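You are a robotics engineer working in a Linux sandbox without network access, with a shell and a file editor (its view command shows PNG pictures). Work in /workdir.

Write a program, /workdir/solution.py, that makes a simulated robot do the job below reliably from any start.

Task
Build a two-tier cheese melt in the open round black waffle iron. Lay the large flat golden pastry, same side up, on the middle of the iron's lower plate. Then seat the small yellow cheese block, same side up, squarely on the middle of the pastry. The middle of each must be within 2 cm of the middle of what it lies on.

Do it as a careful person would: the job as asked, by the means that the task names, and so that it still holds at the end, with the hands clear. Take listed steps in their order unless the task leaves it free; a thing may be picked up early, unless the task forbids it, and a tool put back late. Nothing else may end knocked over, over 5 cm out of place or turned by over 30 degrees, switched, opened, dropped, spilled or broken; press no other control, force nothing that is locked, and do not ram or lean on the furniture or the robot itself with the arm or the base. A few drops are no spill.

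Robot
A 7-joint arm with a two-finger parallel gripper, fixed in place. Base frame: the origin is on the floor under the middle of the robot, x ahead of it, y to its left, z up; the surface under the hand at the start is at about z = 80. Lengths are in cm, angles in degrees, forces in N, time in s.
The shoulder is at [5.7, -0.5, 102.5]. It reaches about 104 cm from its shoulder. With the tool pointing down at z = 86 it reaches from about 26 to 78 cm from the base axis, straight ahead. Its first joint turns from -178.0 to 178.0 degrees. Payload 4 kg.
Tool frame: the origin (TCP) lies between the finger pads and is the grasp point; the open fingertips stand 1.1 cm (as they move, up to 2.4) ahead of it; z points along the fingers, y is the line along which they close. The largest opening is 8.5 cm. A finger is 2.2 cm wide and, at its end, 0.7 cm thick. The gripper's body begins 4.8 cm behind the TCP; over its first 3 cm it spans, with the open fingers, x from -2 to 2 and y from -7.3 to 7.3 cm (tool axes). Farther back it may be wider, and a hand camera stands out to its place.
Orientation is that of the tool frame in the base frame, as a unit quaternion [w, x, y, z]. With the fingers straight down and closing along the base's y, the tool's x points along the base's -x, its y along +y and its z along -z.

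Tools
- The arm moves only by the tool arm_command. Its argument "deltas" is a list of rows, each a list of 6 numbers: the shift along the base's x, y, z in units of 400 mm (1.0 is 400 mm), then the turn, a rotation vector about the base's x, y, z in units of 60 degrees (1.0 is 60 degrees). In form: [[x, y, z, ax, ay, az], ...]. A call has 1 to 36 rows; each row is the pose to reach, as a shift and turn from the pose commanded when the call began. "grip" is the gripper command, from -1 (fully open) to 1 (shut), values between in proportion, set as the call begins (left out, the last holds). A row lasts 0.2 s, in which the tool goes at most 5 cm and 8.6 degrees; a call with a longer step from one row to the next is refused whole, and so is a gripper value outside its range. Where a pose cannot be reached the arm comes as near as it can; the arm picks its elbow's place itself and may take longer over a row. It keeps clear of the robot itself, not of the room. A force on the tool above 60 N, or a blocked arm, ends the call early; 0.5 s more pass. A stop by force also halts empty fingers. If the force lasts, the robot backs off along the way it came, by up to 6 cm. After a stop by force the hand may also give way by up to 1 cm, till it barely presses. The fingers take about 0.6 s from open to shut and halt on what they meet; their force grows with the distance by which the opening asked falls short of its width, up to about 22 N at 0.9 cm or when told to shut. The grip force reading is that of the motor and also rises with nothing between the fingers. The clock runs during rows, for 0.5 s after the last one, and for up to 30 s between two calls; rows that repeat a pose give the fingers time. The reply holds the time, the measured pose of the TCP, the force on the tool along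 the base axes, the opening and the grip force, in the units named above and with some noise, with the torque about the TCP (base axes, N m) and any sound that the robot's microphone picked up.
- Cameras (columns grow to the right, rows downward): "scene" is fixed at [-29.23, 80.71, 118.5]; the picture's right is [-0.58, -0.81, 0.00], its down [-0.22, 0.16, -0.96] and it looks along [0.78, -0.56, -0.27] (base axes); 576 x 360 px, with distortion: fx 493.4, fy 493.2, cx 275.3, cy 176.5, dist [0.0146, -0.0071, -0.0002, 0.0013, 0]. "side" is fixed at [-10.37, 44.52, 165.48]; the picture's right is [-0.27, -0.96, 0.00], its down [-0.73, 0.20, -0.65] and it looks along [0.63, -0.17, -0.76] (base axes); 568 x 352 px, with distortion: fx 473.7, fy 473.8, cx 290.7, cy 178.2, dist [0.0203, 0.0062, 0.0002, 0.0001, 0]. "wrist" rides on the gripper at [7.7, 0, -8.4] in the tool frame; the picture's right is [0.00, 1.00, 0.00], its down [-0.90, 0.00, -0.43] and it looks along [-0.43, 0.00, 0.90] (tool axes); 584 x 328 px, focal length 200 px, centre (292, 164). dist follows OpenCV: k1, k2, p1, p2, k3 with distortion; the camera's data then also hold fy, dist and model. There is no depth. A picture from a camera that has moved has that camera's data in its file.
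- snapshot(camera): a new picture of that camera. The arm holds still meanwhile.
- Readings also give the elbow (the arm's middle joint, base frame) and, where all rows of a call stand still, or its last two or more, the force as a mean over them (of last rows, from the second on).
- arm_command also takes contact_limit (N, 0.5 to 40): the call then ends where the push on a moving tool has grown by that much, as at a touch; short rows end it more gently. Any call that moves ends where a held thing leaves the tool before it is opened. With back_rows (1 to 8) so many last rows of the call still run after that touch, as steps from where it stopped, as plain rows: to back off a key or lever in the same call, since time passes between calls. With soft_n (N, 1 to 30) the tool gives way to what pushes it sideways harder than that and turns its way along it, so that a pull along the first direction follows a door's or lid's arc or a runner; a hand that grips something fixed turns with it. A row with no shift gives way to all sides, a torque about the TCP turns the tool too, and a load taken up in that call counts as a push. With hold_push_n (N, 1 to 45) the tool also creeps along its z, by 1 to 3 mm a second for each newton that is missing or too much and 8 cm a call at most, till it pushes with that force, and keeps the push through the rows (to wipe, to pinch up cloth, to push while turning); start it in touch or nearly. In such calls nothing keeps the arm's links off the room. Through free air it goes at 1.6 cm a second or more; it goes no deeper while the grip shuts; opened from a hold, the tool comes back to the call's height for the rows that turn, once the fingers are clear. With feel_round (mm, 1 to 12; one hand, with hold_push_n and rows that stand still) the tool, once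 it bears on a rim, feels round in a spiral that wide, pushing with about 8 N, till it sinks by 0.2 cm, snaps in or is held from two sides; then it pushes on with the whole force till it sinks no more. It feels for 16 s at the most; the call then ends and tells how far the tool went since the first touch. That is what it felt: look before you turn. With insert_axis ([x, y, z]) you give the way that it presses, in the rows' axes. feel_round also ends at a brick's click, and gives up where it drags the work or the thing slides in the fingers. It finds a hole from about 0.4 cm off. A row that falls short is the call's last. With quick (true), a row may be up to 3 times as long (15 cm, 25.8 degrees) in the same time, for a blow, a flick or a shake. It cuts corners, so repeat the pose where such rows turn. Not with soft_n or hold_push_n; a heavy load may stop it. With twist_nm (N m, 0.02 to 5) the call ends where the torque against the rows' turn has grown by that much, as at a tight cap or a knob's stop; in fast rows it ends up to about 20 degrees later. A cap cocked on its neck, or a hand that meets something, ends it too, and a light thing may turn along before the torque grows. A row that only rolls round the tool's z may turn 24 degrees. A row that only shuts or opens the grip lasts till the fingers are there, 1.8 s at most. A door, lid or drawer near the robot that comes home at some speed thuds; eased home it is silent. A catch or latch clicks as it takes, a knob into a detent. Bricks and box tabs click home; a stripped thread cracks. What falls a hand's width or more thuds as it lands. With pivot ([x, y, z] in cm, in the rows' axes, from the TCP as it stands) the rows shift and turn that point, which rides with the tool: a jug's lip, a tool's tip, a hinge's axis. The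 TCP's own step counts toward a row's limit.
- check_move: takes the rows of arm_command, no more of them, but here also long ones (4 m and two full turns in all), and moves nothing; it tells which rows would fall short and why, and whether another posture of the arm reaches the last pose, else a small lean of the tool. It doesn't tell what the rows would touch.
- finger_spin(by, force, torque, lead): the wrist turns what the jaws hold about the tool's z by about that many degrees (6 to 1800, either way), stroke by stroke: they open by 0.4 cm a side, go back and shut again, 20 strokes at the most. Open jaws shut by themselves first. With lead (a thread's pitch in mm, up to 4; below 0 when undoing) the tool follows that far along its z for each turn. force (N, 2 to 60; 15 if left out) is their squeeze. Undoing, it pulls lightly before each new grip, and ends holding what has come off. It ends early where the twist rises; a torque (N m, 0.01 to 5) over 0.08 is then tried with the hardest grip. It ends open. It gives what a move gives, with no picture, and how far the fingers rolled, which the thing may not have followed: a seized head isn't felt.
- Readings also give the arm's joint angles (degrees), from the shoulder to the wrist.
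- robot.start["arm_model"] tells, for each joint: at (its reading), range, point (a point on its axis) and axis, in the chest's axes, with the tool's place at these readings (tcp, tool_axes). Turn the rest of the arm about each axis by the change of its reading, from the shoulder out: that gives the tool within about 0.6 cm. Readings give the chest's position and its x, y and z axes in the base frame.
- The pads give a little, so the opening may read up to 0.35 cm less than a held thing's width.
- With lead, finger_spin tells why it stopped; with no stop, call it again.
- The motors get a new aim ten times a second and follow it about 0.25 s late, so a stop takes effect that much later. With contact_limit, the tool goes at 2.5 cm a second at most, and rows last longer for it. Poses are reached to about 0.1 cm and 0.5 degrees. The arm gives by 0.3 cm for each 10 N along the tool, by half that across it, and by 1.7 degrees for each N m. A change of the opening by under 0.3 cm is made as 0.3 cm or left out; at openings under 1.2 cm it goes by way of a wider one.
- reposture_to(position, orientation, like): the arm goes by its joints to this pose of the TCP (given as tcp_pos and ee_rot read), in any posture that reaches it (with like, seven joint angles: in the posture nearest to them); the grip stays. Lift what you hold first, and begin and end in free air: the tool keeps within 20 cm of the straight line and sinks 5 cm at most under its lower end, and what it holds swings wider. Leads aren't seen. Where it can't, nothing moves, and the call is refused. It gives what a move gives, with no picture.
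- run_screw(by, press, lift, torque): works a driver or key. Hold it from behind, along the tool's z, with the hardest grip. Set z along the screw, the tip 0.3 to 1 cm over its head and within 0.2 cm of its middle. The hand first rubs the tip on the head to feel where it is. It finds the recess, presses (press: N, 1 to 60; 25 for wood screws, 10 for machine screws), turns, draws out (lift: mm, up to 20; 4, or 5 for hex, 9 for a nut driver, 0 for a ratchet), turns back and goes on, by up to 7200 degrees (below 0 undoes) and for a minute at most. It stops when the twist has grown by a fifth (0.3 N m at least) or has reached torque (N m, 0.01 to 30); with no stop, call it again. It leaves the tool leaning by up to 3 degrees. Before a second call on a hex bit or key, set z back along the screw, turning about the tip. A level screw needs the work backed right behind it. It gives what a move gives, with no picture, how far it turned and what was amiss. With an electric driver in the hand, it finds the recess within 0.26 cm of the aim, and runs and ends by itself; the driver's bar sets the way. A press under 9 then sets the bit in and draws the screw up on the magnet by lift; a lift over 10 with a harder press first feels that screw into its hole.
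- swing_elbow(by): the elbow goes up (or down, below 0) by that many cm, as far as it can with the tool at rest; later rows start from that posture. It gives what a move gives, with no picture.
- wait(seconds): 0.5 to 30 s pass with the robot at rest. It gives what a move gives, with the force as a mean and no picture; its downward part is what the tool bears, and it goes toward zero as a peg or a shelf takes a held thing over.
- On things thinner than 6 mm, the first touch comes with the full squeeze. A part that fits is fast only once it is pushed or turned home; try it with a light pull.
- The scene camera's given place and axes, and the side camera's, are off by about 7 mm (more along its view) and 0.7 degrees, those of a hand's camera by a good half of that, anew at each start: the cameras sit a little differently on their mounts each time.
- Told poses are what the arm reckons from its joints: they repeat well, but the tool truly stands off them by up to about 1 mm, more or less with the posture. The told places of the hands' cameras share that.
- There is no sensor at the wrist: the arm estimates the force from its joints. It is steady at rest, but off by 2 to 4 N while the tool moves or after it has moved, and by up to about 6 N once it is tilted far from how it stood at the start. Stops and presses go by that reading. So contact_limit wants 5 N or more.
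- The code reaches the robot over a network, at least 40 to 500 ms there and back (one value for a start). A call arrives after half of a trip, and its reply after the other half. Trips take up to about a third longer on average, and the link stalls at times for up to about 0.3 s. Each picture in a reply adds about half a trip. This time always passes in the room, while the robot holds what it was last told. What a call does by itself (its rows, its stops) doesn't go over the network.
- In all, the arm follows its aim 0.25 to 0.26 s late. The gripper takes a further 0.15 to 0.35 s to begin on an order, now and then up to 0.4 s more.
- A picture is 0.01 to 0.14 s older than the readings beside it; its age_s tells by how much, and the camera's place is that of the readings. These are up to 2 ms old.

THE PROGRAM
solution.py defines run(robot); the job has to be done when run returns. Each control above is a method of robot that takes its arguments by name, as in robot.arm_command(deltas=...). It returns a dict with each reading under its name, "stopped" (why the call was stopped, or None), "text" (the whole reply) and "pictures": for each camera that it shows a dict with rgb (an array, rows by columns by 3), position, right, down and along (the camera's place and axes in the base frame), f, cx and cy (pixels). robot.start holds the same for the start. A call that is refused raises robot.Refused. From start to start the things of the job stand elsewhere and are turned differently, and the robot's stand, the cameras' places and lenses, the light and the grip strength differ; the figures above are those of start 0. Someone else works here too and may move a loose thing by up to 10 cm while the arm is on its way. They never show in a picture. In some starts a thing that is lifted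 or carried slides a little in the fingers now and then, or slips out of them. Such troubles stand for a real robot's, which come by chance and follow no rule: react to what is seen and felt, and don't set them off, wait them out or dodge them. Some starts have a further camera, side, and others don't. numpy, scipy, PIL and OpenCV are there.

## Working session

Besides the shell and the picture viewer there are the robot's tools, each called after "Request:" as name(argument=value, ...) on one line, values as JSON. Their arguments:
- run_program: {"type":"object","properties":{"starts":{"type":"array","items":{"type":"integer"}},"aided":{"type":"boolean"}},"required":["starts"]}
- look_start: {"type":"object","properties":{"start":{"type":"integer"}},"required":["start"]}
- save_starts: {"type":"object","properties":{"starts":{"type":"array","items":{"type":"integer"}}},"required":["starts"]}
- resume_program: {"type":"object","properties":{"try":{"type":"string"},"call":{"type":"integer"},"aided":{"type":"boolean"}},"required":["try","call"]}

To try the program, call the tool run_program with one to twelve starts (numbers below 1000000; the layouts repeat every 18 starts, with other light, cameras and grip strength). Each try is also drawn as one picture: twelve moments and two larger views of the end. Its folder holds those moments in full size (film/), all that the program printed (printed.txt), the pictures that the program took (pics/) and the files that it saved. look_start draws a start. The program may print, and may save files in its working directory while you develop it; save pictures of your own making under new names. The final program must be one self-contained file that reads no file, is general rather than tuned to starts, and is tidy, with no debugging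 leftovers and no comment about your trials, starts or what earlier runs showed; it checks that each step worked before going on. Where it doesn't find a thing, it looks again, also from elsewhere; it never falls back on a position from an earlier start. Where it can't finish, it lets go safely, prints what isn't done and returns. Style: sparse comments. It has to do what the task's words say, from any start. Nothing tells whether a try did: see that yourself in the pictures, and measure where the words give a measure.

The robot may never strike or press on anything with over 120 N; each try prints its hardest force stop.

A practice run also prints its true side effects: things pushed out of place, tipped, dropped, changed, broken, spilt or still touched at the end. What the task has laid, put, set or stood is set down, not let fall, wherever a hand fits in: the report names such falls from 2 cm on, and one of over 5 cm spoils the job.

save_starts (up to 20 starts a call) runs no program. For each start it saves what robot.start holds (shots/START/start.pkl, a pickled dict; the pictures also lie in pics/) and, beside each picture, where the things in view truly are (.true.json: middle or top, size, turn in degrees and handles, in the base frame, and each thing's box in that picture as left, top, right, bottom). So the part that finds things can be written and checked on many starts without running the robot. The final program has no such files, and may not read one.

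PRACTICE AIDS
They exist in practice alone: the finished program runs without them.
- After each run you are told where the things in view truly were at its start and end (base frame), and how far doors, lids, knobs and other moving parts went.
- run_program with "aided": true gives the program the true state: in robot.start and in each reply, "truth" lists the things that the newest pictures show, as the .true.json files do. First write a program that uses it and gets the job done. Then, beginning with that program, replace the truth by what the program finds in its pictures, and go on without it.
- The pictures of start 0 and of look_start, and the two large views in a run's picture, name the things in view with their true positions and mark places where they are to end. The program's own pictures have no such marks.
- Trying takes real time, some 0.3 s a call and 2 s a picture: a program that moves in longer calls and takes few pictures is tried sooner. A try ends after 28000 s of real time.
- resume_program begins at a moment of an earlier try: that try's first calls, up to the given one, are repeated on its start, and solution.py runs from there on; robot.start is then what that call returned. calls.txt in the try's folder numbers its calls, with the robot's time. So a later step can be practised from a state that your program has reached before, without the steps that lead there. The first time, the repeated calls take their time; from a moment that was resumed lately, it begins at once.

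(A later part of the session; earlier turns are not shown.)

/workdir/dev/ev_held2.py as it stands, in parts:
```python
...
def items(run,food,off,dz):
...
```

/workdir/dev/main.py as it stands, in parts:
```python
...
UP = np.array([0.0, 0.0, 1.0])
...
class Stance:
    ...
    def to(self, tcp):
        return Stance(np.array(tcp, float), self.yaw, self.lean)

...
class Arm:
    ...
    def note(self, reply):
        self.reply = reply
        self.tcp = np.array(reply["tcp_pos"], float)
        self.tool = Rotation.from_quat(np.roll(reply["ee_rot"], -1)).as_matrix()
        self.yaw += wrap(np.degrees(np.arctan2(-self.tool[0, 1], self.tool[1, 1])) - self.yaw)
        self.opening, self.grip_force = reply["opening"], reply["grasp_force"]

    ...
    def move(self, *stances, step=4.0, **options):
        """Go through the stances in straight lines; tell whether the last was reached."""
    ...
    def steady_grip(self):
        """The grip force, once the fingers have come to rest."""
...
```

```bash
cd /workdir && cat dev/exp_grip.py; echo ------; cat dev/exp_twist.py; echo -----; ls runs/ | tail -5; ls runs/043*333* ; sed -n 1,40p runs/043_start333/calls.txt; cat runs/043_start333/log.txt | sed -n 20,60p
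```

```text
def run(robot):
    a=Arm(robot)
    def s(): r=a.reply; return f"{r['opening']:.2f}/{r['grasp_force']:.1f}/z{r['contact_force'][2]:.0f}{'L' if r['stopped'] else ''}"
    ims=[]
    def pic():
        r=robot.snapshot(camera='wrist'); t=[t for t in r['truth'] if 'pastry' in t['name']][0]
        ims.append(r['pictures']['wrist']['rgb'][100:,170:420])
        return f"{t['centre']} y{t['yaw']} t{t['tilt']} {t['foot_top_z']}"
    print(pic())
    for ask in (6.5,6.05):
        a.grip(ask); print(ask,s(),pic())
    for _ in range(9): a.rest(); print(s(),pic())
    cv2.imwrite('m.png',cv2.resize(np.vstack([np.hstack(ims[k:k+4]) for k in (0,4,8)])[...,::-1],None,fx=1.6,fy=1.6))
------

def _run(robot):
    if 'wrist' not in robot.start.get('pictures', {}):
        robot.start = {**robot.start, 'pictures': robot.snapshot(camera='wrist')['pictures']}
    job = Job(robot)
    job.arm.yaw = -180.5
    robot.start = {**robot.start, 'arm_model': {'at': [82.68, 7.25, -0.44, 91.05, 0.05, 81.65, 96.85], 'range': [[-175.0, 175.0], [-126.0, 126.0], [-175.0, 175.0], [2.0, 145.0], [-175.0, 175.0], [-117.0, 117.0], [-175.0, 175.0]], 'point': [[6.0, 0.0, -12.84], [6.53, -0.07, 0.0], [7.5, 2.48, 20.87], [7.21, 5.19, 41.74], [9.04, 25.75, 38.73], [10.28, 36.16, 37.2], [10.27, 36.17, 20.46]], 'axis': [[0.0, 0.0, 1.0], [-0.9918, 0.1275, 0.0], [-0.0161, -0.1252, -0.992], [-0.9928, 0.1198, 0.001], [-0.1184, -0.9824, 0.1444], [-0.9928, 0.1197, 0.0001], [0.0, -0.0008, 1.0]], 'slides': [False, False, False, False, False, False, False], 'tcp': [10.27, 36.18, 6.25], 'tool_axes': [[-1.0, 0.0003, 0.0], [0.0003, 1.0, 0.0008], [0.0, 0.0008, -1.0]]}, 'chest position': [-0.0, -0.0, 102.48]}
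    job.arm.first_frame = Pose(np.array([10.27, 36.17, 108.74]), Rotation.from_quat(np.roll([0.0, 0.0, 1.0, 0.0], -1)).as_matrix())
    job.arm.shift = np.array([-0.29, 0.32, 0.15])
    job.iron = Iron(np.array([63.65, 31.56, 84.1]), -0.5)
    job.pail = np.array([66.19, 51.9, 80.0])
    job.poses[PASTRY] = Pose.flat([63.65, 31.56, 85.2], -0.5)
    job.poses[CHEESE] = Pose.flat([35.53, 41.59, 81.75], 145.1)
    _log('joints', robot.start['joint angles'])
    job.withdraw()
    _log('joints', job.arm.reply['joint angles'])
    job.inspect(PASTRY)
    _log('joints', job.arm.reply['joint angles'], job.placed.values())
    job.transfer(CHEESE)
    job.inspect(CHEESE)
    job.stand_clear()
    print(list(job.placed.values()))
-----
043_start329
043_start330
043_start331
043_start332
043_start333
calls.txt
film
film.png
log.pkl
log.txt
pics
printed.txt
solution.py
1 4.2 s arm_command
2 4.5 s snapshot
3 7.7 s arm_command
4 9.0 s arm_command
5 9.3 s snapshot
6 14.5 s arm_command
7 14.8 s snapshot
8 17.1 s arm_command
9 20.6 s arm_command
10 21.0 s snapshot
11 22.6 s arm_command
12 22.9 s snapshot
13 24.9 s arm_command
14 25.3 s snapshot
15 26.9 s arm_command
16 30.5 s arm_command
17 30.9 s snapshot
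18 34.0 s arm_command
19 34.3 s snapshot
20 36.5 s arm_command
21 37.9 s arm_command
22 39.5 s arm_command
23 40.7 s wait
24 42.0 s wait
25 43.3 s arm_command
26 43.5 s snapshot
27 45.0 s arm_command
28 45.3 s snapshot
29 49.1 s arm_command
30 49.4 s snapshot
31 50.7 s arm_command
32 51.0 s snapshot
33 54.0 s arm_command
34 54.2 s snapshot
35 55.9 s arm_command
36 56.2 s snapshot
37 57.5 s arm_command
38 59.2 s arm_command
39 61.8 s arm_command
40 64.3 s arm_command
    choose_grasp Stance(tcp=array([36.75, 72.4 , 82.32]), yaw=np.float64(-90.08843137281185), lean=30)
travel 22.6 [36.78, 72.44, 93.4] F [0.7, 1.2, 0.8] o 8.52 0.1 j7 40.2  
  pic 5 aim
    spot pastry [37.2  64.11 81.1 ] yaw 92.7 tilt 0 fit 0.93
    choose_grasp Stance(tcp=array([37.2 , 64.11, 82.02]), yaw=np.float64(-87.3452890654195), lean=0)
travel 24.9 [36.41, 62.37, 92.93] F [1.2, -1.7, 1.0] o 8.52 0.1 j7 31.2  
  pic 6 aim
    spot pastry [37.21 64.03 81.1 ] yaw 92.8 tilt 0 fit 0.96
    choose_grasp Stance(tcp=array([37.21, 64.03, 82.02]), yaw=np.float64(-87.22088245570363), lean=0)
grip 26.9 [36.36, 62.37, 92.94] F [-0.6, -0.3, 1.0] o 8.52 0.0 j7 31.2  
descend 30.5 [37.05, 63.83, 87.11] F [2.1, 0.6, 1.4] o 8.52 0.0 j7 31.3  
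  pic 7 descend
    spot pastry [37.24 64.03 81.1 ] yaw 93.1 tilt 0 fit 0.96
descend 34.0 [37.23, 64.03, 81.97] F [1.2, -0.5, 1.9] o 8.52 0.0 j7 32.0  
  pic 8 descend
    spot pastry [37.29 64.11 81.1 ] yaw 93.0 tilt 0 fit 0.96
grip 36.5 [37.27, 64.07, 82.02] F [1.8, 1.8, 3.3] o 6.32 1.7 j7 32.0  
grip 37.9 [37.25, 64.03, 81.99] F [0.6, 0.7, 3.0] o 6.64 18.3 j7 32.1 stopped in row 3: the held thing left the tool; the commande 
grip 39.5 [37.24, 64.01, 81.93] F [-0.5, 1.3, 1.8] o 5.96 1.6 j7 32.2 stopped in row 3: the held thing left the tool; the commande 
steady_grip 40.7 [37.24, 64.01, 81.94] F [-0.5, 1.2, 2.4] o 5.92 1.3 j7 32.2  
steady_grip 42.0 [37.24, 64.01, 81.94] F [-0.5, 1.3, 2.5] o 5.92 1.5 j7 32.2  
carry 43.3 [37.27, 63.98, 83.38] F [1.5, 1.0, 0.7] o 5.92 1.1 j7 32.0  
  pic 9 check_hold
    spot_held [37.23 64.   82.26] yaw -86.1 tilt 5 fit 0.97
    check_hold sag 0.66 off [-0.08 -0.04  0.28]
carry 45.0 [37.13, 63.81, 87.46] F [-0.3, 0.7, -1.3] o 5.92 1.2 j7 31.3  
  pic 10 check_hold
    spot_held [37.11 63.79 86.37] yaw -86.1 tilt 5 fit 0.96
    check_hold sag 0.64 off [-0.11 -0.02  0.25]
carry 49.1 [41.45, 26.87, 87.54] F [0.1, 0.5, 0.7] o 5.92 1.4 j7 137.2  
  pic 11 check_hold
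    spot_held [41.26 26.87 86.32] yaw 0.3 tilt 4 fit 0.94
    check_hold sag 0.63 off [ 0.09 -0.    0.38]
carry 50.7 [44.35, 26.96, 89.76] F [1.4, -0.4, 1.6] o 5.92 1.3 j7 139.6  
  pic 12 check_hold
    spot_held [44.22 26.88 88.5 ] yaw 0.5 tilt 3 fit 0.94
    check_hold sag 0.56 off [ 0.03 -0.08  0.41]
carry 54.0 [58.46, 26.62, 89.69] F [-0.6, 0.0, -1.2] o 5.92 1.1 j7 149.1  
  pic 13 check_hold
    spot_held [58.3  26.58 88.59] yaw 0.4 tilt 5 fit 0.93
    check_hold sag 0.60 off [ 0.07 -0.05  0.26]
```

```bash
cd /workdir && cat dev/gripstats.py; python3 dev/gripstats.py 29 | head -80
```

```text
import glob,re,sys
for f in sorted(glob.glob('/workdir/runs/0*/log.txt')):
    if int(f.split('/')[-2][:3])<int(sys.argv[1]): continue
    L=[l for l in open(f) if re.match(r'[a-z_]+ \d',l)]
    rows=[(l.split()[0],*map(float,re.search(r' o ([\d.]+) ([\d.]+)',l).groups()),'L' if 'left' in l else '', re.search(r'F \[(.*?)\]',l).group(1).split(', ')) for l in L]
    out=[];cheese=None
    for i,r in enumerate(rows):
        if r[0]=='grip' and rows[i-1][0]=='descend':
            seq=[]
            for q in rows[i:]:
                if q[0] not in('grip','steady_grip'): break
                seq.append(q)
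            if rows[i-1][1]>8: out.append(' '.join(f'{q[1]:.2f}/{q[2]:.1f}{q[3]}' for q in seq))
            else: cheese=seq[-1][2]
    print(f.split('/')[-2].replace('start',''),cheese,' || '.join(out))
029_248 21.1 6.56/0.7 6.29/2.0 6.09/1.5L 5.61/14.2 5.98/1.7 5.98/2.0 5.98/1.8
029_28 21.8 6.60/0.9L 7.19/0.1L 5.95/1.4L 5.95/1.9 5.95/0.9
029_37 22.7 6.55/1.1 6.22/2.6 6.22/1.7L 5.92/3.0 5.96/3.5 5.96/3.9
029_39 31.7 6.55/0.9 6.25/2.8 5.96/3.7 5.96/3.2 5.96/3.5
029_42 0.1 6.57/1.3 6.24/2.5 6.04/3.5 6.04/3.6 6.04/3.4 || 6.57/0.9 6.24/2.5 6.04/3.7 6.04/4.0 6.04/3.7
029_45 43.5 6.56/1.3 6.32/1.1L 5.84/2.5 5.84/2.9 5.84/3.2
030_300 20.0 6.55/1.2 6.12/3.2 6.00/3.5 6.00/3.9 6.00/3.7
030_301 24.3 6.54/0.5 6.16/2.9 6.05/3.3 6.05/3.5 6.05/4.1
030_302 33.6 6.55/1.2 6.19/2.6 6.01/3.5 6.01/3.8 6.01/3.7
030_303 38.9 6.56/1.3 6.36/1.5L 6.56/18.9L 5.98/3.1 5.98/3.6 5.98/3.4
030_304 30.1 6.56/1.2 7.16/2.0L 5.91/4.2 5.91/4.1 5.91/3.9
030_305 29.4 6.60/1.5 6.16/2.4 6.00/4.1 6.00/3.7 6.00/3.5 || 6.60/1.0 6.16/2.2 6.00/3.7 6.00/3.8 6.00/3.7
030_306 23.0 6.55/1.3 6.29/2.3 6.03/3.4 6.03/3.0 6.03/3.9
030_307 21.7 6.40/2.0 6.20/3.2 6.00/2.4L 6.00/2.5 6.00/3.0
030_308 43.0 6.55/1.1 6.12/3.1 5.95/3.7 5.95/4.9 5.95/4.4
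031_300 20.3 6.60/1.5 6.28/5.1L 5.95/3.1L 5.95/3.4 5.95/3.2
031_309 35.1 6.56/0.7 6.24/6.0L 6.00/1.6L 6.00/2.0 6.00/2.1
031_310 26.5 6.56/1.0 6.16/3.0 6.27/9.1L 6.01/2.4 6.01/2.7 6.01/2.2
031_311 37.5 6.57/1.2 6.24/3.1 5.95/3.6 5.95/4.0 5.95/3.9
031_312 28.1 6.55/1.4 6.23/2.6 6.01/3.4 6.01/4.1 6.01/4.1 || 6.55/0.9 6.26/2.5 6.01/3.5 6.01/3.7 6.01/3.4
031_313 27.8 6.57/1.2 6.16/2.4 6.01/4.0 6.01/3.7 6.01/4.7
031_314 39.9 6.55/1.3 6.24/2.7 6.01/3.8 6.01/3.8 6.01/3.6
032_300 None 
033_300 20.1 
034_315 39.5 6.55/1.1 6.23/2.9 6.05/3.1 6.05/3.7 6.05/3.6
034_316 34.0 6.56/1.1 6.15/2.6 5.98/4.0 5.98/3.6 5.98/4.5
034_317 37.4 6.56/1.2 6.16/2.9 5.96/4.2 5.96/4.1 5.96/3.9
034_318 19.0 6.54/2.2 6.26/1.9 6.05/2.9 6.05/3.2 6.05/3.4
034_319 35.4 6.56/1.5 6.16/2.8 6.00/4.2 6.00/4.1 6.00/3.7
034_320 21.6 6.56/1.4 6.20/2.4 5.83/16.8 6.01/1.8 6.01/1.5 6.01/1.4
034_321 30.3 6.57/1.4 6.24/1.7 6.01/3.9 6.01/4.8 6.01/3.7
034_322 None 
034_323 32.0 6.55/0.9 6.24/2.4 5.95/4.5 5.95/3.9 5.95/4.5
034_324 28.2 6.57/0.8 6.24/2.4 6.01/4.0 6.01/4.4 6.01/4.0
034_325 30.2 6.56/1.0 6.16/3.5 6.00/1.7L 6.00/1.8 6.00/1.8
034_326 31.5 6.55/1.7 6.25/2.3 5.99/3.6 5.99/3.6 5.99/3.8
035_238 29.5 6.56/1.5 6.16/2.2 6.00/3.9 6.00/4.2 6.00/4.0
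035_252 39.7 6.56/1.4 6.24/2.1 5.96/3.8 5.96/3.8 5.96/4.8
035_322 None 
035_35 33.9 6.55/1.2 6.25/2.8 5.96/3.6 5.96/4.2 5.96/4.2
036_205 26.4 6.55/1.0 6.16/2.4 5.90/3.4L 5.87/2.5 5.87/2.1
036_252 40.1 6.56/0.6 6.20/1.9 6.00/3.7 6.00/3.9 6.00/3.5
036_322 31.2 6.56/1.1 6.24/2.0 6.05/3.6 6.05/2.7 6.05/3.4
037_300 20.1 
043_1010 39.7 6.56/1.2 6.16/2.8 5.96/3.8 5.96/4.5 5.96/3.8
043_1030 21.7 6.60/1.6 6.20/1.9 6.00/3.2 6.00/3.3 6.00/3.3
043_1044 34.2 6.56/1.4 6.16/2.8 6.00/3.7 6.00/3.7 6.00/3.9
043_1070 38.7 6.55/0.7 6.12/2.3 5.98/3.8 5.98/4.2 5.98/4.0
043_1096 42.5 6.55/1.6 6.12/2.5 5.97/3.9 5.97/3.9 5.97/4.3
043_327 22.5 6.60/1.0 6.76/9.4L 6.08/6.0L 5.92/3.1 5.96/2.8 5.96/2.4
043_328 25.1 6.54/1.4 6.12/2.7 5.98/3.8 5.98/4.3 5.98/3.0
043_329 34.4 6.57/1.5 6.16/3.1 5.95/4.5 5.95/3.4 5.95/3.8
043_330 35.9 6.57/1.1 6.20/2.5 6.01/3.4 6.01/3.4 6.01/3.2
043_331 36.9 6.55/1.0 6.23/2.2 5.96/3.4 5.96/3.3 5.96/3.5
043_332 40.2 6.56/1.5 6.24/2.8 5.97/4.0 5.97/4.3 5.97/4.1
043_333 42.8 6.32/1.7 6.64/18.3L 5.96/1.6L 5.92/1.3 5.92/1.5
```

```bash
cd /workdir && cat > dev/exp_chat.py <<'EOF'

def run(robot):
    a=Arm(robot)
    base=a.stance
    def s(): r=a.reply; return f"{r['opening']:.2f}/{r['grasp_force']:.1f}/z{r['contact_force'][2]:.0f}{'L' if r['stopped'] else ''}"
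    def grip(o,dz=0.0,rows=3):
        d=[[0,0,dz/40*(k+1)/rows,0,0,0] for k in range(rows)]
        a.note(robot.arm_command(deltas=d,grip=1-2*o/8.5))
    S={'base':(0,[(6.5,0),(6.19,0),(5.88,0)]),
       'high':(0.3,[(6.5,0),(6.19,0),(5.88,0)]),
       'lift':(0,[(6.5,0.1),(6.19,0.1),(5.88,0.1)]),
       'one':(0,[(5.88,0)]),
       }
    out={k:[] for k in S}
    for c in range(8):
        for k,(h,steps) in S.items():
            a.grip(8.0); a.move(base.to(base.tcp+h*UP),step=0.3)
            q=[]
            for o,dz in steps: grip(o,dz); q.append(s())
            a.note(robot.wait(seconds=0.5)); q.append(s())
            a.note(robot.wait(seconds=0.5)); q.append(s())
            out[k].append(' '.join(q))
    for k in S:
        print(k); print('\n'.join(out[k]))
EOF
cat dev/main.py dev/exp_chat.py > solution.py
```

```text
(no output)
```

Request:
resume_program(try="043_start333", call=19)

```text
start 333: the program ran to its end; ended at 348 s after 208 calls; force stops 0; side effects: cheese pastry broken; cheese pastry is still touched; picture: runs/044_start333/film.png
truly, at the start (base frame, cm): cheese pastry middle [36.8, 72.6, 81.1], turned -90.0 degrees; waffle iron plate top [63.5, 26.5, 84.1], turned -90.0 degrees; yellow cheese block middle [34.7, 33.6, 81.7], turned -127.0 degrees
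truly, at the end (base frame, cm): cheese pastry middle [37.3, 63.8, 81.1], turned -86.0 degrees; waffle iron plate top [63.5, 26.5, 84.1], turned -90.0 degrees; yellow cheese block middle [34.7, 33.6, 81.7], turned -127.0 degrees; olive tongs arm middle [64.7, 48.5, 88.8], turned to -0.0 degrees (shut 0.0, open 7.0); olives pail middle [66.0, 46.8, 87.5], turned -28.0 degrees; olive tongs middle [66.6, 50.4, 90.7], turned -85.0 degrees; waffle iron plug middle [33.8, 28.5, 55.1], turned 115.0 degrees
truly, parts that move: olive tongs arm turns from 0 (shut) to 7 (open) degrees: -0 at the start, -0 to -0 on the way, -0 at the end; waffle iron lid turns from 0 (shut) to 84 (open) degrees: 84 at the start, 84 to 84 on the way, 84 at the end; grill tray slides from 0 (shut) to 190 (open) mm: 0 at the start, 0 to 0 on the way, 0 at the end; pail handle turns from 0 (shut) to 234 (open) degrees: -0 at the start, -0 to -0 on the way, -0 at the end
base
6.60/1.1/z4L 6.72/15.6/z1L 5.88/4.5/z5 5.88/4.3/z5 5.88/4.3/z5
6.52/0.1/z3 6.04/1.2/z4 5.68/2.8/z4 5.68/2.5/z4 5.68/2.2/z4
6.52/0.0/z1 6.04/0.8/z1 5.68/2.6/z1 5.68/2.2/z1 5.68/2.7/z1
6.48/0.1/z1 6.20/0.5/z1 5.96/1.0/z1L 5.96/1.0/z2 5.96/1.0/z2
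6.56/0.1/z1 6.04/0.9/z2 6.00/1.1/z2L 5.88/1.4/z2 5.88/1.7/z2
6.48/0.0/z2 6.20/0.3/z2 5.76/2.5/z2 5.76/2.2/z2 5.76/2.0/z2
6.56/0.1/z-0 6.08/1.3/z1 5.80/1.9/z1 5.80/1.4/z1 5.80/1.4/z1
6.48/0.1/z2 6.20/0.5/z2 5.96/1.0/z0L 5.92/1.4/z0 5.92/1.1/z0
high
6.40/2.7/z2 6.16/2.7/z2 5.88/4.6/z3 5.88/4.2/z3 5.88/4.9/z3
6.56/0.0/z1 6.08/1.3/z1 5.80/1.9/z2 5.80/2.5/z2 5.80/1.8/z2
6.56/0.1/z3 6.08/1.1/z3 5.80/1.6/z4 5.80/1.5/z4 5.80/1.8/z4
6.52/0.0/z1 6.04/1.1/z2 5.68/2.7/z3 5.68/2.4/z3 5.68/2.6/z3
6.56/0.1/z-0 6.08/0.5/z0 5.84/2.0/z2 5.84/1.8/z2 5.84/1.8/z2
6.56/0.1/z2 6.20/0.5/z3 6.84/0.1/z2L 5.84/1.8/z4 5.84/1.7/z4
6.48/0.1/z-0 6.24/1.0/z-1 5.76/2.3/z1 5.76/1.9/z1 5.76/1.5/z1
6.52/0.1/z1 6.20/0.1/z0L 5.96/1.2/z1L 5.92/1.6/z1 5.96/1.4/z2
lift
6.40/1.5/z2 6.12/1.8/z1 6.00/1.6/z2L 5.96/0.7/z2 5.96/1.2/z2
6.52/0.1/z2 6.04/0.6/z3 6.00/1.8/z2L 6.00/0.9/z2 6.00/1.2/z2
6.52/0.0/z3 6.20/0.3/z3 5.76/2.2/z4 5.76/1.4/z4 5.76/1.9/z4
6.56/0.0/z0 6.16/0.4/z0 5.72/1.7/z-0 5.72/1.5/z-1 5.72/1.9/z-1
6.52/0.0/z1 6.24/0.0/z2L 5.72/1.9/z2 5.72/1.7/z2 5.72/2.1/z2
6.52/0.1/z2 6.08/0.9/z3 5.64/2.1/z2 5.64/2.3/z2 5.64/2.6/z2
6.56/0.1/z3 6.20/0.4/z4 5.76/2.1/z3 5.76/1.8/z3 5.76/1.7/z3
6.52/0.0/z1 6.04/0.8/z1 5.68/2.9/z2 5.68/2.3/z2 5.68/2.2/z2
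one
5.72/1.6/z3 5.72/2.3/z3 5.72/2.6/z3
5.92/1.4/z3 5.92/1.4/z3 5.92/1.4/z3
5.88/1.7/z3 5.92/1.3/z2 5.92/1.9/z2
5.68/2.6/z4 5.68/2.7/z4 5.68/2.8/z5
5.80/2.1/z3 5.80/2.8/z2 5.80/1.5/z2
5.76/1.8/z2 5.76/1.3/z1 5.76/1.3/z1
5.80/1.9/z4 5.80/2.2/z4 5.80/2.3/z4
5.80/2.3/z2 5.84/1.9/z1 5.80/2.2/z1
```

```bash
cd /workdir && for r in $(ls runs | cut -c1-3 | sort -u); do d=$(ls -d runs/${r}_* | head -1); n=$(ls -d runs/${r}_* | wc -l); echo "$r n=$n $(grep -o 'closing=([^)]*)' $d/solution.py 2>/dev/null | head -1) $(grep -n -i -m2 'squeeze *=\|GRIP_STEPS\|for ask in' $d/solution.py | tr '\n' ' ' | cut -c1-150)"; done; python3 dev/gripstats.py 0 2>/dev/null | head -60
```

```text
003 n=1  
004 n=1  
005 n=4  
006 n=1  
007 n=4  66:        for ask in (6.5, 6.15, 5.83, 5.52): 
008 n=8  59:    for ask in ((6.5, 6.19, 5.88, 5.57, 5.26) if w > 6 else (4.7, 4.2, 3.9)): 
009 n=2  
010 n=6  
011 n=1  886:        for ask in (6.5,6.05,5.6): 
012 n=8 closing=(6.5, 6.05, 5.58) 
013 n=1 closing=(6.5, 6.05, 5.58) 960:        for ask in STEPS: 
014 n=1 closing=(6.5, 6.05, 5.58) 958:        for ask in steps: 
015 n=1 closing=(6.5, 6.05, 5.58) 959:    for ask in (6.5,6.05): 
016 n=1 closing=(6.5, 6.05, 5.58) 
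017 n=1 closing=(6.5, 6.05, 5.58) 961:        for ask in asks: a.grip(ask); out.append(s()) 
018 n=1 closing=(6.5, 6.05, 5.58) 961:        for ask in asks: a.grip(ask); out.append(s()) 
019 n=1 closing=(6.5, 6.05, 5.58) 961:        for ask in asks: a.grip(ask); out.append(s()) 
020 n=1 closing=(6.5, 6.05, 5.58) 961:        for ask in asks: a.grip(ask); out.append(s()) 
021 n=1 closing=(6.5, 6.05, 5.58) 966:        for ask in asks: a.grip(ask); out.append(s()) 
022 n=1 closing=(6.5, 6.05, 5.58) 967:        for ask in asks: a.grip(ask); out.append(s()) 
023 n=1 closing=(6.5, 6.05, 5.58) 967:        for ask in asks: a.grip(ask); out.append(s()) 
028 n=1 closing=(6.5, 6.05, 5.58) 
029 n=6 closing=(6.5, 6.19, 5.88) 
030 n=9 closing=(6.5, 6.19, 5.88) 
031 n=7 closing=(6.5, 6.19, 5.88) 
032 n=1 closing=(6.5, 6.19, 5.88) 
033 n=1 closing=(6.5, 6.19, 5.88) 
034 n=12 closing=(6.5, 6.19, 5.88) 
035 n=4 closing=(6.5, 6.19, 5.88) 
036 n=3 closing=(6.5, 6.19, 5.88) 
037 n=1 closing=(6.5, 6.19, 5.88) 
043 n=12 closing=(6.5, 6.19, 5.88) 
044 n=1 closing=(6.5, 6.19, 5.88) 
```

```bash
cd /workdir && for d in runs/007_* runs/008_* runs/01[3-9]_* runs/02[0-3]_*; do echo "== $d"; head -c 700 $d/printed.txt; echo; done 2>/dev/null | cut -c1-220 | head -150
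```

```text
== runs/007_start0

== runs/007_start10

== runs/007_start22

== runs/007_start28

== runs/008_start12

== runs/008_start13

== runs/008_start16

== runs/008_start17

== runs/008_start2

== runs/008_start5

== runs/008_start7

== runs/008_start9

== runs/013_start28
   truth [{'name': 'cheese pastry', 'centre': [52.2, 61.6, 81.1], 'size': [11.0, 7.0, 2.2], 'yaw': -90.0, 'tilt': 0, 'foot_top_z': [80.0, 82.2]}]
grip 7.1 26.2 82.35 0.4 o 7.13 f 0.1 
grip 5.6 29.1 82.3 -0.6 o 5.64 f 5.2 LEFT
   rest 30.5 82.22 -0.6 o 5.74 f 1.7 
   rest 32.0 82.26 -0.6 o 5.67 f 1.3 
   truth [{'name': 'cheese pastry', 'centre': [52.1, 61.9, 81.2], 'size': [11.0, 7.0, 2.2], 'yaw': -90.0, 'tilt': 0, 'foot_top_z': [80.1, 82.3]}]
   up 34.2 83.28 -3.0 o 5.67 f 1.7 
   rest 35.7 83.28 -3.2 o 5.67 f 1.8 
   truth [{'name': 'cheese pastry', 'centre': [52.2, 61.9, 81.1], 'size': [11.0, 7.0, 2.2], 'yaw': -90.0, 'tilt': 0, 'foot_top_z': [80.0, 82.2]}]
grip 7.1 42.0 82.37 -0.5 o 7.07 
== runs/014_start28
back 6.8: 6.85/0.4/z-0 6.49: 6.60/0.7/z0L 6.18: 6.08/2.1/z0 5.87: 5.95/3.2/z0 5.95/3.3/z-0 5.95/3.5/z-0 5.95/3.2/z-0
back 6.8: 6.85/0.2/z1 6.49: 6.51/1.0/z0L 6.18: 6.45/3.9/z1L 5.87: 6.11/3.5/z2L 6.01/1.5/z1 6.01/2.6/z1 5.95/1.5/z1
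high 6.8: 6.85/0.1/z-0 6.49: 6.57/0.2/z-0 6.18: 5.55/7.1/z2 5.87: 6.01/0.9/z-1L 6.01/1.5/z-1 6.01/0.8/z-1 6.01/2.0/z-1
high 6.8: 6.85/0.1/z-1 6.49: 6.51/0.0/z-1 6.18: 6.17/1.6/z-1 5.87: 6.01/0.0/z-1L 6.01/1.0/z-0 6.01/1.1/z-0 6.01/1.7/z-0
plain 6.8: 6.76/0.2/z0 6.49: 6.48/0.1/z0 6.18: 6.08/1.7/z1 5.87: 5.89/2.4/z1 5.89/2.3/z1 5.89/2.4/z0 5.89/2.1/z0
plain 6.8: 6.85/0.0/z-0 6.49: 6.57/0.1/z0 6.18: 6.39/0.3/z-1L 5.87: 6.01/0.4/z-2L 6.01/1.9/z-2 6.01/1.6/z-2 6.01/1.6
== runs/015_start45
[43.4, 69.5, 81.1] y-80.0 t0 [80.0, 82.2]
6.5 6.56/1.4/z-0 [43.3, 69.6, 81.1] y-80.0 t0 [80.0, 82.2]
6.05 6.72/11.2/z-1L [43.3, 69.7, 81.1] y-80.0 t0 [80.0, 82.2]
6.04/2.8/z0 [43.3, 69.7, 81.1] y-80.0 t0 [80.0, 82.2]
6.04/4.0/z-0 [43.3, 69.7, 81.1] y-80.0 t0 [80.0, 82.2]
6.04/3.3/z-1 [43.3, 69.7, 81.1] y-80.0 t0 [80.0, 82.2]
6.04/2.8/z-1 [43.3, 69.7, 81.1] y-80.0 t0 [80.0, 82.2]
6.04/2.7/z-1 [43.3, 69.7, 81.1] y-80.0 t0 [80.0, 82.2]
6.04/2.5/z-1 [43.3, 69.7, 81.1] y-80.0 t0 [80.0, 82.2]
6.04/2.8/z-1 [43.3, 69.7, 81.1] y-80.0 t0 [80.0, 82.2]
6.04/3.5/z-1 [43.3, 69.7, 81.1] y-80.0 t0 [80.0, 82.2]
6.04/3.0/z-1 [43.3, 69.7, 81.1] y-80.0 t0 [80.0, 82.2]

== runs/016_start45
time: 54.5
tcp_pos: [57.56, 27.03, 90.03]
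ee_rot: [-0.002, 0.965, -0.002, 0.262]
contact_force: [0.5, -0.9, -0.9]
moment: [-0.02, 0.2, 0.12]
opening: 5.48
grasp_force: 5.1
joint angles: [75.2, 44.6, 62.9, 103.3, -50.0, 31.4, 7.8]
elbow: [14.5, 28.7, 132.11]
joints allow a turn about the tool's z of: [200.0, -260.0]
chest position: [0.02, 0.01, 102.48]
chest axes: [[1.0, 0.0, 0.0], [0.0, 1.0, 0.0],
[57.56 27.03 90.03] 5.1 [{'name': 'cheese pastry', 'centre': [58.7, 27.0, 88.2], 'size': [11.0, 7.0, 2.2], 'yaw': 179.0, 'tilt': 6, 'foot_top_z': [86.4, 89.9]}]
[57.57 27.02 90.02] 5.4 [{'name': 'cheese pastry', 'centre': [58.7, 27.0, 88.2], 'size': [11.0, 7.0, 2.2], 'yaw': 179.0, 'tilt': 6, 'foot_
== runs/017_start2
(4.7, 3.5) 4.67/0.0 4.45/33.5 | 4.45/33.7 4.45/33.7 4.45/33.7 4.45/32.9 4.45/34.1 [-0.  -0.  -3.1] 0
(4.7, 3.5) 4.67/0.0 4.45/33.0 | 4.45/33.3 4.45/33.5 4.45/33.3 4.45/33.3 4.45/34.0 [ 0.1 -0.  -1.6] 1
(4.7, 3.5) 4.71/0.0 4.45/32.7 | 4.45/32.4 4.45/32.0 4.45/31.8 4.45/32.1 4.45/31.8 [ 0.   0.1 -1. ] 0
(4.7, 3.5) 4.71/0.0 4.45/32.3 | 4.45/31.7 4.45/31.4 4.45/32.3 4.45/32.0 4.45/32.1 [-0.  -0.1 -1.1] 0
(4.7, 4.2) 4.71/0.0 4.48/10.9 | 4.48/10.7 4.48/11.0 4.48/11.1 4.45/11.0 4.45/11.5 [ 0.1 -0.1 -2. ] 1
(4.7, 4.2) 4.67/0.0 4.48/9.6 | 4.48/9.6 4.20/0.0L [ 0.5  0.1 -6.4] 0
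(4.7, 4.2) 4.77/0.5 4.45/12.4 | 4.45/12.2 4.45/11.6 4.45/12.0 4.45/12.4 4.45/12.4 [ 0.  -0.1 -1.1] 0
(4.7, 4.2) 4.71/0.1 4.45/
== runs/018_start10
(6.5, 6.19, 5.88) 6.55/1.1 6.24/2.2 6.04/3.3 | 6.04/2.9 6.04/2.9 6.04/3.0 6.04/3.0 6.04/3.0 [ 0.   0.7 -1.3] 1
(6.5, 6.19, 5.88, 5.57) 6.55/1.1 6.24/2.8 6.04/3.3 5.77/6.2 | 5.73/5.4 5.73/4.9 5.73/5.6 5.73/5.0 5.73/5.1 [ 0.   0.7 -1.2] 1
(6.5, 6.19, 5.88) 6.55/1.0 7.10/2.6L 6.01/3.7 | 6.01/3.2 6.01/3.1 6.01/3.0 6.01/3.0 6.01/3.4 [ 0.   0.8 -1.3] 1
(6.5, 6.19, 5.88, 5.57) 6.51/1.8 6.32/1.7 6.01/3.0 5.81/5.4 | 5.77/4.3 5.97/9.4 5.77/5.2 5.77/4.4 5.77/4.3 [ 0.1  0.8 -1.7] 4
(6.5, 6.19, 5.88) 6.55/1.3 6.24/2.3 6.04/2.8 | 6.04/2.6 6.04/2.3 6.04/2.5 6.04/2.7 6.04/2.8 [ 0.   0.8 -1.3] 1
(6.5, 6.19, 5.88, 5.57) 6.55/1.0 6.24/1.6 6.04/3.0 5.73/5.7 | 5.73/5.9 5.73/5.4 5.73/5.8 5.73/4.9 5.73/5.6 [ 0.   
== runs/019_start28
(6.5, 6.19, 5.88) 6.57/0.9L 6.35/1.6L 6.88/0.1 6.88/0.1 5.89/3.4 | 6.67/2.4L 5.89/0.0L [-0.2  1.2 -5.5] 0
(6.5, 6.19, 5.88) 6.45/0.9 6.29/0.8L 6.01/2.8 6.01/3.0 6.01/2.5 | 6.01/2.7 6.01/2.4 6.01/2.5 6.01/1.9 6.01/2.6 [-0.   0.9 -1.1] 0
(6.5, 6.19, 5.88) 6.48/1.7 6.17/2.0 5.92/3.0 5.92/2.6 5.92/3.1 | 5.92/3.1 5.92/2.4 5.92/2.6 5.92/2.8 5.92/2.8 [-0.1  0.7 -1.2] 0
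(6.5, 6.19, 5.88) 6.51/0.2 6.32/1.0L 6.29/7.1L 5.80/3.3 5.83/2.8 | 5.80/2.9 5.80/2.6 5.80/2.6 5.80/2.7 5.80/2.8 [-0.1  1.  -1.1] 0
(6.5, 6.19, 5.88) 6.57/0.7 6.04/1.8 6.04/7.5L 6.08/6.2 5.89/1.3 | 5.89/2.2 5.95/2.8 5.89/1.8 5.89/1.7 5.89/1.3 [-0.1  0.9 -1.8] 9
(6.5, 6.19, 5.88) 6.57/0.0 6.11/2.5 5.89/2.3 5.89/2.6 5.89/2.6 | 5.89/1.5 
== runs/020_start37
(6.5, 6.19, 5.88) 6.55/1.1 6.22/2.4 6.92/0.0L 6.03/3.2 6.03/3.2 | 6.03/2.8 6.03/2.2 6.03/3.0 6.03/1.9 6.03/2.9 [ 0.   0.8 -1.3] 0
(6.5, 6.19, 5.88) 6.55/1.0 6.22/2.3 5.85/18.6L 6.03/1.7 5.44/9.5 | 5.96/2.4 5.96/1.7 5.96/2.6 5.99/2.2 5.96/2.0 [ 0.   1.  -1.4] 1
(6.5, 6.19, 5.88) 6.51/0.3 6.10/1.5 5.96/2.9 5.96/2.6 5.96/2.9 | 5.92/2.1 5.92/2.1 5.92/2.5 5.92/2.2 5.92/2.1 [ 0.1  0.8 -1.2] 1
(6.5, 6.19, 5.88) 6.55/0.6 6.33/4.6L 7.10/0.0L 5.99/2.6 5.99/2.1 | 5.99/1.5 5.99/1.3 5.99/2.4 5.99/2.0 5.99/2.7 [ 0.   1.  -1.3] 0
(6.5, 6.19, 5.88) 6.51/1.0 6.10/2.0 5.96/2.3 5.96/2.7 5.96/3.4 | 5.92/2.3 5.92/2.2 5.92/2.3 5.92/3.0 5.92/1.9 [ 0.   0.9 -1.3] 0
(6.5, 6.19, 5.88) 6.55/0.6 6.14/2.2 5.96/2.2 5.96/
== runs/021_start45
0.2 2.5 4.3 4.3 3.8 | 3.8 [-1.4 t0] 3.1 4.0 3.7 3.7 [-1.5 t3] 3.4
1.0 2.7 4.1 4.3 4.1 | 3.5 [-1.3 t0] 6.1 [-2.7 t47] 3.1 [-2.8 t51] 2.9 2.7 3.5 [-2.8 t48]
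1.0 3.1 3.8 4.2 4.5 | 3.5 [-1.3 t1] 3.7 3.4 3.4 3.8 3.5
1.0 3.2 4.2 4.6 4.1 | 3.7 [-1.3 t1] 3.7 3.7 [-1.7 t3] 3.4 3.5 3.5
0.8 2.5 4.0 4.2 4.0 | 4.0 [-1.4 t0] 4.0 4.1 3.9 3.7 3.1
0.6 3.1 3.6 3.9 3.7 | 3.6 [-1.3 t0] 4.3 0.2L
0.8 2.6 3.8 3.8 3.8 | 3.3 [-1.3 t0] 4.1 3.3 [-1.8 t3] 3.5L [-2.0 t11] 3.3 3.4 [-1.8 t10]
1.1L 3.0 4.1 3.7 3.3 | 3.7 [-1.5 t1] 4.5 [-2.8 t50] 2.6 3.2 3.0 3.1
1.3L 2.5 3.9 4.2 4.0 | 3.5 [-1.7 t10] 0.6 [-2.9 t49] 3.4 [-3.0 t46] 3.1 3.1 3.0

== runs/022_start45
0.5 2.6L 2.6 2.1 2.6 | 1.4 [-1.2 t8] 1.8 [-1.5 t11] 1.8 2.2 1.8 1.9
0.1L 2.0 3.2 3.2 2.8 | 2.5 [-1.6 t8] 2.0 2.2 [-1.9 t9] 1.9L [-5.4 t13] 0.1
0.8 2.2 2.9 2.9 2.9 | 3.0 [-1.3 t3] 3.1 [-1.5 t8] 2.3 [-1.6 t14] 3.0 2.1 2.0
0.3L 1.8 2.8 2.9 2.9 | 3.0 [-1.3 t4] 2.1 2.3 [-1.5 t4] 2.4 [-1.8 t8] 2.1 2.3
0.7 2.0 3.1 2.7 3.2 | 2.7 [-1.5 t10] 2.8 2.3 2.8 2.6 2.2
0.5 1.4L 3.0 3.0 2.7 | 2.4 [-1.2 t0] 3.0 0.0L
0.0 2.1 3.1 3.0 2.7 | 2.5 [-1.2 t0] 2.2 2.1 2.5 2.4 2.7
0.8 1.9L 2.9 2.9 2.7 | 2.7 [-1.4 t5] 2.4 2.9 [-1.7 t10] 2.3 [-1.9 t11] 2.8 2.7
0.2 2.3 2.7 3.2 3.1 | 2.7 [-1.2 t3] 2.5 [-1.4 t8] 2.0 [-1.7 t14] 2.6 3.6L [-2.6 t47] 2.6 [-2.7 t53]
0.4 1.6 2.9 3.3 3.7 | 2.6 [-1.2 t1] 3.0 2.8 [-1.4 t4] 2.7 2.6 2.8
== runs/023_start45
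0.1 | 0.1
44.4 | 43.6 [-0.8 t0] 44.3 43.6 [-1.5 t19] 43.8 [-1.8 t24] 44.2 [-2.0 t28] 43.7
43.6 | 43.6 [-0.7 t0] 44.5 43.1 [-1.0 t5] 43.5 44.3 44.1
44.0 | 43.7 [-0.7 t0] 43.8 43.5 44.1 43.1 44.0
43.6 | 43.6 [-0.7 t0] 43.4 43.5 43.5 43.8 44.2
44.4 | 43.7 [-0.7 t0] 43.5 44.2 44.1 43.8 43.9
44.0 | 43.7 [-0.7 t0] 44.0 43.9 [-0.9 t3] 43.9 44.0 43.8
43.8 | 43.6 [-0.7 t0] 44.2 43.5 [-0.9 t4] 43.7 44.0 43.5 [-1.1 t7]
43.7 | 43.8 [-0.7 t0] 43.9 43.6 43.7 43.5 43.7
43.7 | 44.1 [-0.8 t0] 23.6 [-1.2 t7] 43.8 43.5 43.5 [-1.4 t11] 43.8
43.7 | 44.1 [-0.8 t0] 44.4 43.6 [-1.2 t11] 43.5 [-1.5 t14] 44.1 43.8
43.6 | 44.3 [-0.7 t1] 43.2 [-0.9 t3] 44.2 [-1.1 t8] 44.7 43.3 43.8
43.6 | 43.6 [-0.8 t0] 43.5 43.6 44.5 
```

```bash
cd /workdir && sed -n '/^def run(robot):/,$p' runs/021_start45/solution.py | tail -32; echo; diff runs/021_start45/solution.py runs/022_start45/solution.py; head -3 runs/021_start45/calls.txt; cat dev/gripcorr.py; python3 dev/gripcorr.py | head -70
```

```text
import pickle
def run(robot):
    a=Arm(robot); L=[]
    def s(): r=a.reply; return f"{r['grasp_force']:.1f}{'L' if r['stopped'] else ''}"
    def truth(name,tag):
        r=robot.snapshot(camera='wrist'); t=[t for t in r['truth'] if name in t['name']]
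        L.append((tag,{**a.reply,**r})); return t[0] if t else None
    g=a.stance
    for asks in PLAN:
        t=truth(NAME,'open')
        if t is None or t['tilt']>5 or abs(t['centre'][2]-Z0)>.3: print('odd',t); break
        yaw=g.yaw+wrap(t['yaw']-g.yaw,90)
        g=grasp_stance(FOOD,Pose.flat(t['centre'],0),yaw,round(g.lean))
        a.move(g.at_height(a.tcp[2])); truth(NAME,'open'); a.move(g,step=1.0)
        out=[]
        for ask in asks: a.grip(ask); out.append(s())
        for _ in range(2): a.rest(); out.append(s())
        out.append("|")
        far=g.to(g.tcp+FAR); last=None
        home=g.to([*HOME,g.tcp[2]])
        for goal,step in ((g.raised(1.5),0.75),(g.raised(5.3),3),(far,3),(home.raised(5.3),3),(far,3),(home.raised(5.3),3)):
            a.move(goal,step=step); out.append(s())
            if a.grip_force<0.6:
                a.rest()
                if a.grip_force<0.6: break
            t=truth(NAME,'held'); k=(round(t['centre'][2]-a.tcp[2],1),t['tilt'])
            if last is None or abs(k[0]-last[0])>.15 or abs(k[1]-last[1])>2: out.append(f'[{k[0]} t{k[1]}]'); last=k
        print(' '.join(out))
        if a.grip_force>0.6: a.move(a.stance.at_height(g.tcp[2]+2.5));a.move(a.stance.at_height(g.tcp[2]),step=0.3,contact_limit=5)
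        a.grip(8.5); a.move(a.stance.at_height(89))
    pickle.dump(L,open('log.pkl','wb'))

260c260
<               symmetry=180, opening=8.5, closing=(6.5, 6.05, 5.58), squeezes=(5.27, 4.96), held_width=5.7, tip_gap=0.15)
---
>               symmetry=180, opening=8.5, closing=(6.5, 6.05, 5.58), squeezes=(5.27, 4.96), held_width=6.0, tip_gap=0.15)
405c405
< MAX_OPENING = 8.5
---
> MAX_OPENING, PAD_HALF_WIDTH = 8.5, 1.1
503,505c503,506
<     tilt = np.radians(lean)
<     tip_drop = tip_length(food.held_width) * np.cos(tilt) + 1.1 * np.sin(tilt)
<     return Stance(pose.centre, yaw, lean).back((tip_drop + food.tip_gap - food.size[2] / 2) / np.cos(tilt))
---
>     """Puts the lowest point of the pads beside the food's middle, so that it stays balanced if it slides."""
>     stance = Stance(pose.centre - (food.size[2] / 2 - food.tip_gap) * UP, yaw, lean)
>     lowest = np.array([-PAD_HALF_WIDTH if lean else 0.0, 0.0, tip_length(food.held_width)])
>     return stance.to(stance.tcp - stance.tool @ lowest)
949c950
< NAME='pastry';FOOD=PASTRY;Z0=81.1;HOME=(40,66);FAR=np.array([-2,-16,5.3]);PLAN=[(6.5,6.19,5.88)]*9
---
> NAME='pastry';FOOD=PASTRY;Z0=81.1;HOME=(40,66);FAR=np.array([-2,-16,5.3]);PLAN=[(6.5,6.19,5.88)]*14
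1 2.8 s arm_command
2 3.4 s snapshot
3 8.2 s arm_command
import glob,re,pickle,numpy as np
rows=[]
for f in sorted(glob.glob('/workdir/runs/0*/log.txt')):
    if int(f.split('/')[-2][:3])<29: continue
    A=open(f).read().split('\n'); lean=None; L=[]
    for l in A:
        m=re.search(r'lean=(\d+)',l)
        if m: lean=int(m.group(1))
        if re.match(r'[a-z_]+ \d',l):
            L.append(dict(who=l.split()[0],t=float(l.split()[1]),p=np.array(eval(re.search(r'\[.*?\]',l).group(0))),F=np.array(eval(re.search(r'F (\[.*?\])',l).group(1))),o=float(re.search(r' o ([\d.]+)',l).group(1)),g=float(re.search(r' o [\d.]+ ([\d.]+)',l).group(1)),left='left' in l,lean=lean))
    for i,r in enumerate(L):
        if r['who']=='grip' and L[i-1]['who']=='descend' and L[i-1]['o']>8:
            s=L[i:i+3]; bad=any(q['left'] or q['g']>6 for q in s)
            rows.append((bad,r['lean'],f.split('/')[-2].replace('start',''),L[i-1]['p'][2],[q['p'][2] for q in s],[round(q['F'][2]-L[i-1]['F'][2],1) for q in s],[round(b['t']-a['t'],1) for a,b in zip(L[i-1:],s)],[q['o'] for q in s]))
for r in sorted(rows,key=lambda r:(r[0],r[1])): print(int(r[0]),r[1],r[2],r[3],*[' '.join(f'{x:.2f}' if k in(0,3) else f'{x:.1f}' for x in v)+' |' for k,v in enumerate(r[4:])])
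0 0 029_39 81.97 82.06 82.09 82.06 | 0.8 0.9 2.0 | 2.3 1.8 1.8 | 6.55 6.25 5.96 |
0 0 030_308 82.01 82.01 82.04 82.01 | 0.7 0.0 1.1 | 3.0 1.5 1.7 | 6.55 6.12 5.95 |
0 0 031_311 81.95 82.00 82.03 82.08 | 0.5 -0.1 0.9 | 2.1 1.7 1.6 | 6.57 6.24 5.95 |
0 0 031_313 82.03 82.09 82.14 82.13 | 1.0 1.5 2.8 | 1.9 1.6 1.5 | 6.57 6.16 6.01 |
0 0 031_314 82.0 82.07 82.11 82.14 | 1.1 1.7 2.6 | 2.2 1.7 1.7 | 6.55 6.24 6.01 |
0 0 034_315 82.0 82.05 82.05 82.04 | 1.2 1.6 2.6 | 1.5 1.6 1.6 | 6.55 6.23 6.05 |
0 0 034_317 82.0 82.08 82.09 82.06 | -0.2 1.0 1.3 | 2.4 1.6 1.6 | 6.56 6.16 5.96 |
0 0 034_321 82.01 82.05 82.06 82.05 | 0.8 0.8 2.3 | 1.9 1.7 1.5 | 6.57 6.24 6.01 |
0 0 034_326 82.03 82.13 82.18 82.17 | 0.6 1.1 2.4 | 1.7 1.5 1.6 | 6.55 6.25 5.99 |
0 0 035_238 81.98 82.02 82.07 82.10 | 0.9 0.9 0.9 | 1.8 1.6 1.6 | 6.56 6.16 6.00 |
0 0 036_322 82.0 82.11 82.15 82.14 | 0.4 0.7 1.8 | 1.9 1.4 1.6 | 6.56 6.24 6.05 |
0 0 043_1010 81.91 82.09 82.05 82.08 | 1.1 1.9 1.1 | 1.6 1.6 1.5 | 6.56 6.16 5.96 |
0 0 043_1030 82.02 82.05 82.07 82.05 | 0.8 1.4 2.2 | 1.7 2.3 1.3 | 6.60 6.20 6.00 |
0 0 043_1044 82.05 82.07 82.14 82.12 | 0.2 0.6 1.3 | 1.7 1.8 1.3 | 6.56 6.16 6.00 |
0 0 043_1070 82.06 82.07 82.12 82.14 | -0.4 0.2 1.2 | 2.0 1.5 1.6 | 6.55 6.12 5.98 |
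0 0 043_1096 82.01 82.09 82.13 82.12 | 0.2 0.6 0.0 | 1.8 1.6 1.6 | 6.55 6.12 5.97 |
0 0 043_328 82.04 82.15 82.19 82.15 | 0.9 1.9 2.3 | 2.6 1.9 1.8 | 6.54 6.12 5.98 |
0 0 043_329 82.01 82.04 82.08 82.07 | 0.4 0.9 2.5 | 1.7 1.5 1.6 | 6.57 6.16 5.95 |
0 0 043_331 82.02 82.06 82.11 82.14 | 0.1 0.0 0.0 | 2.2 1.7 1.8 | 6.55 6.23 5.96 |
0 0 043_332 81.99 82.07 82.10 82.10 | 1.0 1.2 2.8 | 2.6 1.7 1.9 | 6.56 6.24 5.97 |
0 30 029_42 82.34 82.36 82.27 82.28 | 1.2 1.5 0.3 | 2.7 1.6 1.7 | 6.57 6.24 6.04 |
0 30 029_42 82.27 82.37 82.38 82.38 | 1.4 -0.3 1.3 | 2.0 1.4 1.5 | 6.57 6.24 6.04 |
0 30 030_301 82.34 82.40 82.43 82.43 | 0.5 0.3 1.7 | 1.7 1.6 1.4 | 6.54 6.16 6.05 |
0 30 030_302 82.3 82.31 82.32 82.31 | 0.3 0.1 1.4 | 2.9 1.7 1.8 | 6.55 6.19 6.01 |
0 30 030_305 82.3 82.33 82.34 82.35 | 0.8 0.0 1.2 | 3.2 1.9 1.7 | 6.60 6.16 6.00 |
0 30 030_305 82.29 82.34 82.37 82.37 | 0.6 0.4 1.6 | 2.7 1.7 1.7 | 6.60 6.16 6.00 |
0 30 030_306 82.42 82.45 82.47 82.47 | 0.4 0.3 2.0 | 2.2 1.6 1.7 | 6.55 6.29 6.03 |
0 30 031_312 82.34 82.40 82.41 82.41 | 0.1 0.2 1.8 | 2.7 2.0 1.9 | 6.55 6.23 6.01 |
0 30 031_312 82.36 82.40 82.42 82.43 | 1.3 1.6 3.0 | 2.6 1.8 1.9 | 6.55 6.26 6.01 |
0 30 034_316 82.28 82.35 82.41 82.41 | 0.1 0.1 0.6 | 1.5 1.5 1.4 | 6.56 6.15 5.98 |
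0 30 034_318 82.32 82.37 82.41 82.39 | 0.3 0.3 1.4 | 1.7 1.3 1.6 | 6.54 6.26 6.05 |
0 30 034_319 82.27 82.40 82.44 82.42 | 1.3 2.6 2.7 | 2.2 1.5 1.5 | 6.56 6.16 6.00 |
0 30 034_323 82.35 82.39 82.41 82.41 | 0.6 0.4 2.2 | 1.7 1.6 1.6 | 6.55 6.24 5.95 |
0 30 034_324 82.33 82.37 82.42 82.41 | 1.1 1.2 2.3 | 1.8 1.5 1.4 | 6.57 6.24 6.01 |
0 30 035_252 82.36 82.38 82.40 82.44 | -0.7 -0.4 -1.4 | 1.7 1.6 1.4 | 6.56 6.24 5.96 |
0 30 035_35 82.37 82.42 82.42 82.41 | 0.1 0.8 2.3 | 1.8 1.5 1.4 | 6.55 6.25 5.96 |
0 30 036_252 82.34 82.39 82.43 82.45 | -0.4 0.4 0.2 | 1.8 1.5 1.6 | 6.56 6.20 6.00 |
0 30 043_330 82.28 82.34 82.38 82.42 | 0.2 0.6 0.4 | 1.5 1.6 1.5 | 6.57 6.20 6.01 |
0 46 030_300 82.17 82.27 82.35 82.32 | 0.2 1.8 2.0 | 2.4 1.8 1.5 | 6.55 6.12 6.00 |
1 0 029_28 82.07 82.03 82.01 81.92 | -1.1 -0.7 -1.9 | 2.9 1.7 1.7 | 6.60 7.19 5.95 |
1 0 030_303 81.98 82.06 81.94 81.95 | 1.8 0.7 0.0 | 2.1 2.0 1.4 | 6.56 6.36 6.56 |
1 0 030_304 82.01 82.10 82.06 82.11 | 0.6 -0.5 1.5 | 2.6 1.7 1.8 | 6.56 7.16 5.91 |
1 0 031_309 81.96 82.04 81.96 81.91 | 0.8 0.9 0.4 | 2.5 2.0 2.1 | 6.56 6.24 6.00 |
1 0 031_310 81.96 82.08 82.10 82.10 | -0.9 -0.5 -0.8 | 2.0 1.7 1.8 | 6.56 6.16 6.27 |
1 0 036_205 82.01 82.12 82.08 82.05 | 0.6 2.1 -0.6 | 2.7 1.8 2.2 | 6.55 6.16 5.90 |
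1 0 043_327 82.03 82.10 82.01 82.00 | 1.2 0.0 0.2 | 1.7 1.4 1.6 | 6.60 6.76 6.08 |
1 0 043_333 81.97 82.02 81.99 81.93 | 1.4 1.1 -0.1 | 2.5 1.4 1.6 | 6.32 6.64 5.96 |
1 30 029_248 82.29 82.39 82.34 82.27 | 0.6 0.2 -0.9 | 2.0 1.7 2.3 | 6.56 6.29 6.09 |
1 30 029_37 82.34 82.37 82.34 82.29 | 0.2 1.0 -1.6 | 2.2 1.5 2.3 | 6.55 6.22 6.22 |
1 30 029_45 82.29 82.43 82.32 82.38 | 0.4 -0.3 2.2 | 2.8 2.2 1.9 | 6.56 6.32 5.84 |
1 30 030_307 82.28 82.39 82.36 82.28 | 0.5 1.3 -0.7 | 1.9 1.3 2.0 | 6.40 6.20 6.00 |
1 30 031_300 82.25 82.23 82.21 82.28 | -1.1 -1.4 -0.1 | 3.1 2.0 1.1 | 6.60 6.28 5.95 |
1 30 034_320 82.31 82.39 82.43 82.44 | 0.8 0.6 -0.8 | 1.8 1.5 3.2 | 6.56 6.20 5.83 |
1 30 034_325 82.34 82.38 82.45 82.24 | 1.0 1.1 -1.0 | 2.3 1.6 1.9 | 6.56 6.16 6.00 |
```

```bash
cd /workdir && cat > dev/exp_chat.py <<'EOF'

def run(robot):
    a=Arm(robot)
    base=a.stance
    def s(): r=a.reply; return f"{r['opening']:.2f}/{r['grasp_force']:.1f}{'L' if r['stopped'] else ''}"
    for c in range(20):
        a.grip(8.5); a.move(base,step=0.3)
        q=[]
        for o in STEPS: a.grip(o); q.append(s())
        f=a.steady_grip()
        print(' '.join(q),'|',a.opening,f,f'dent {6.86-a.opening-f/4.3:.2f}')
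STEPS=(6.5,6.19)
EOF
cat dev/main.py dev/exp_chat.py > solution.py
```

```text
(no output)
```

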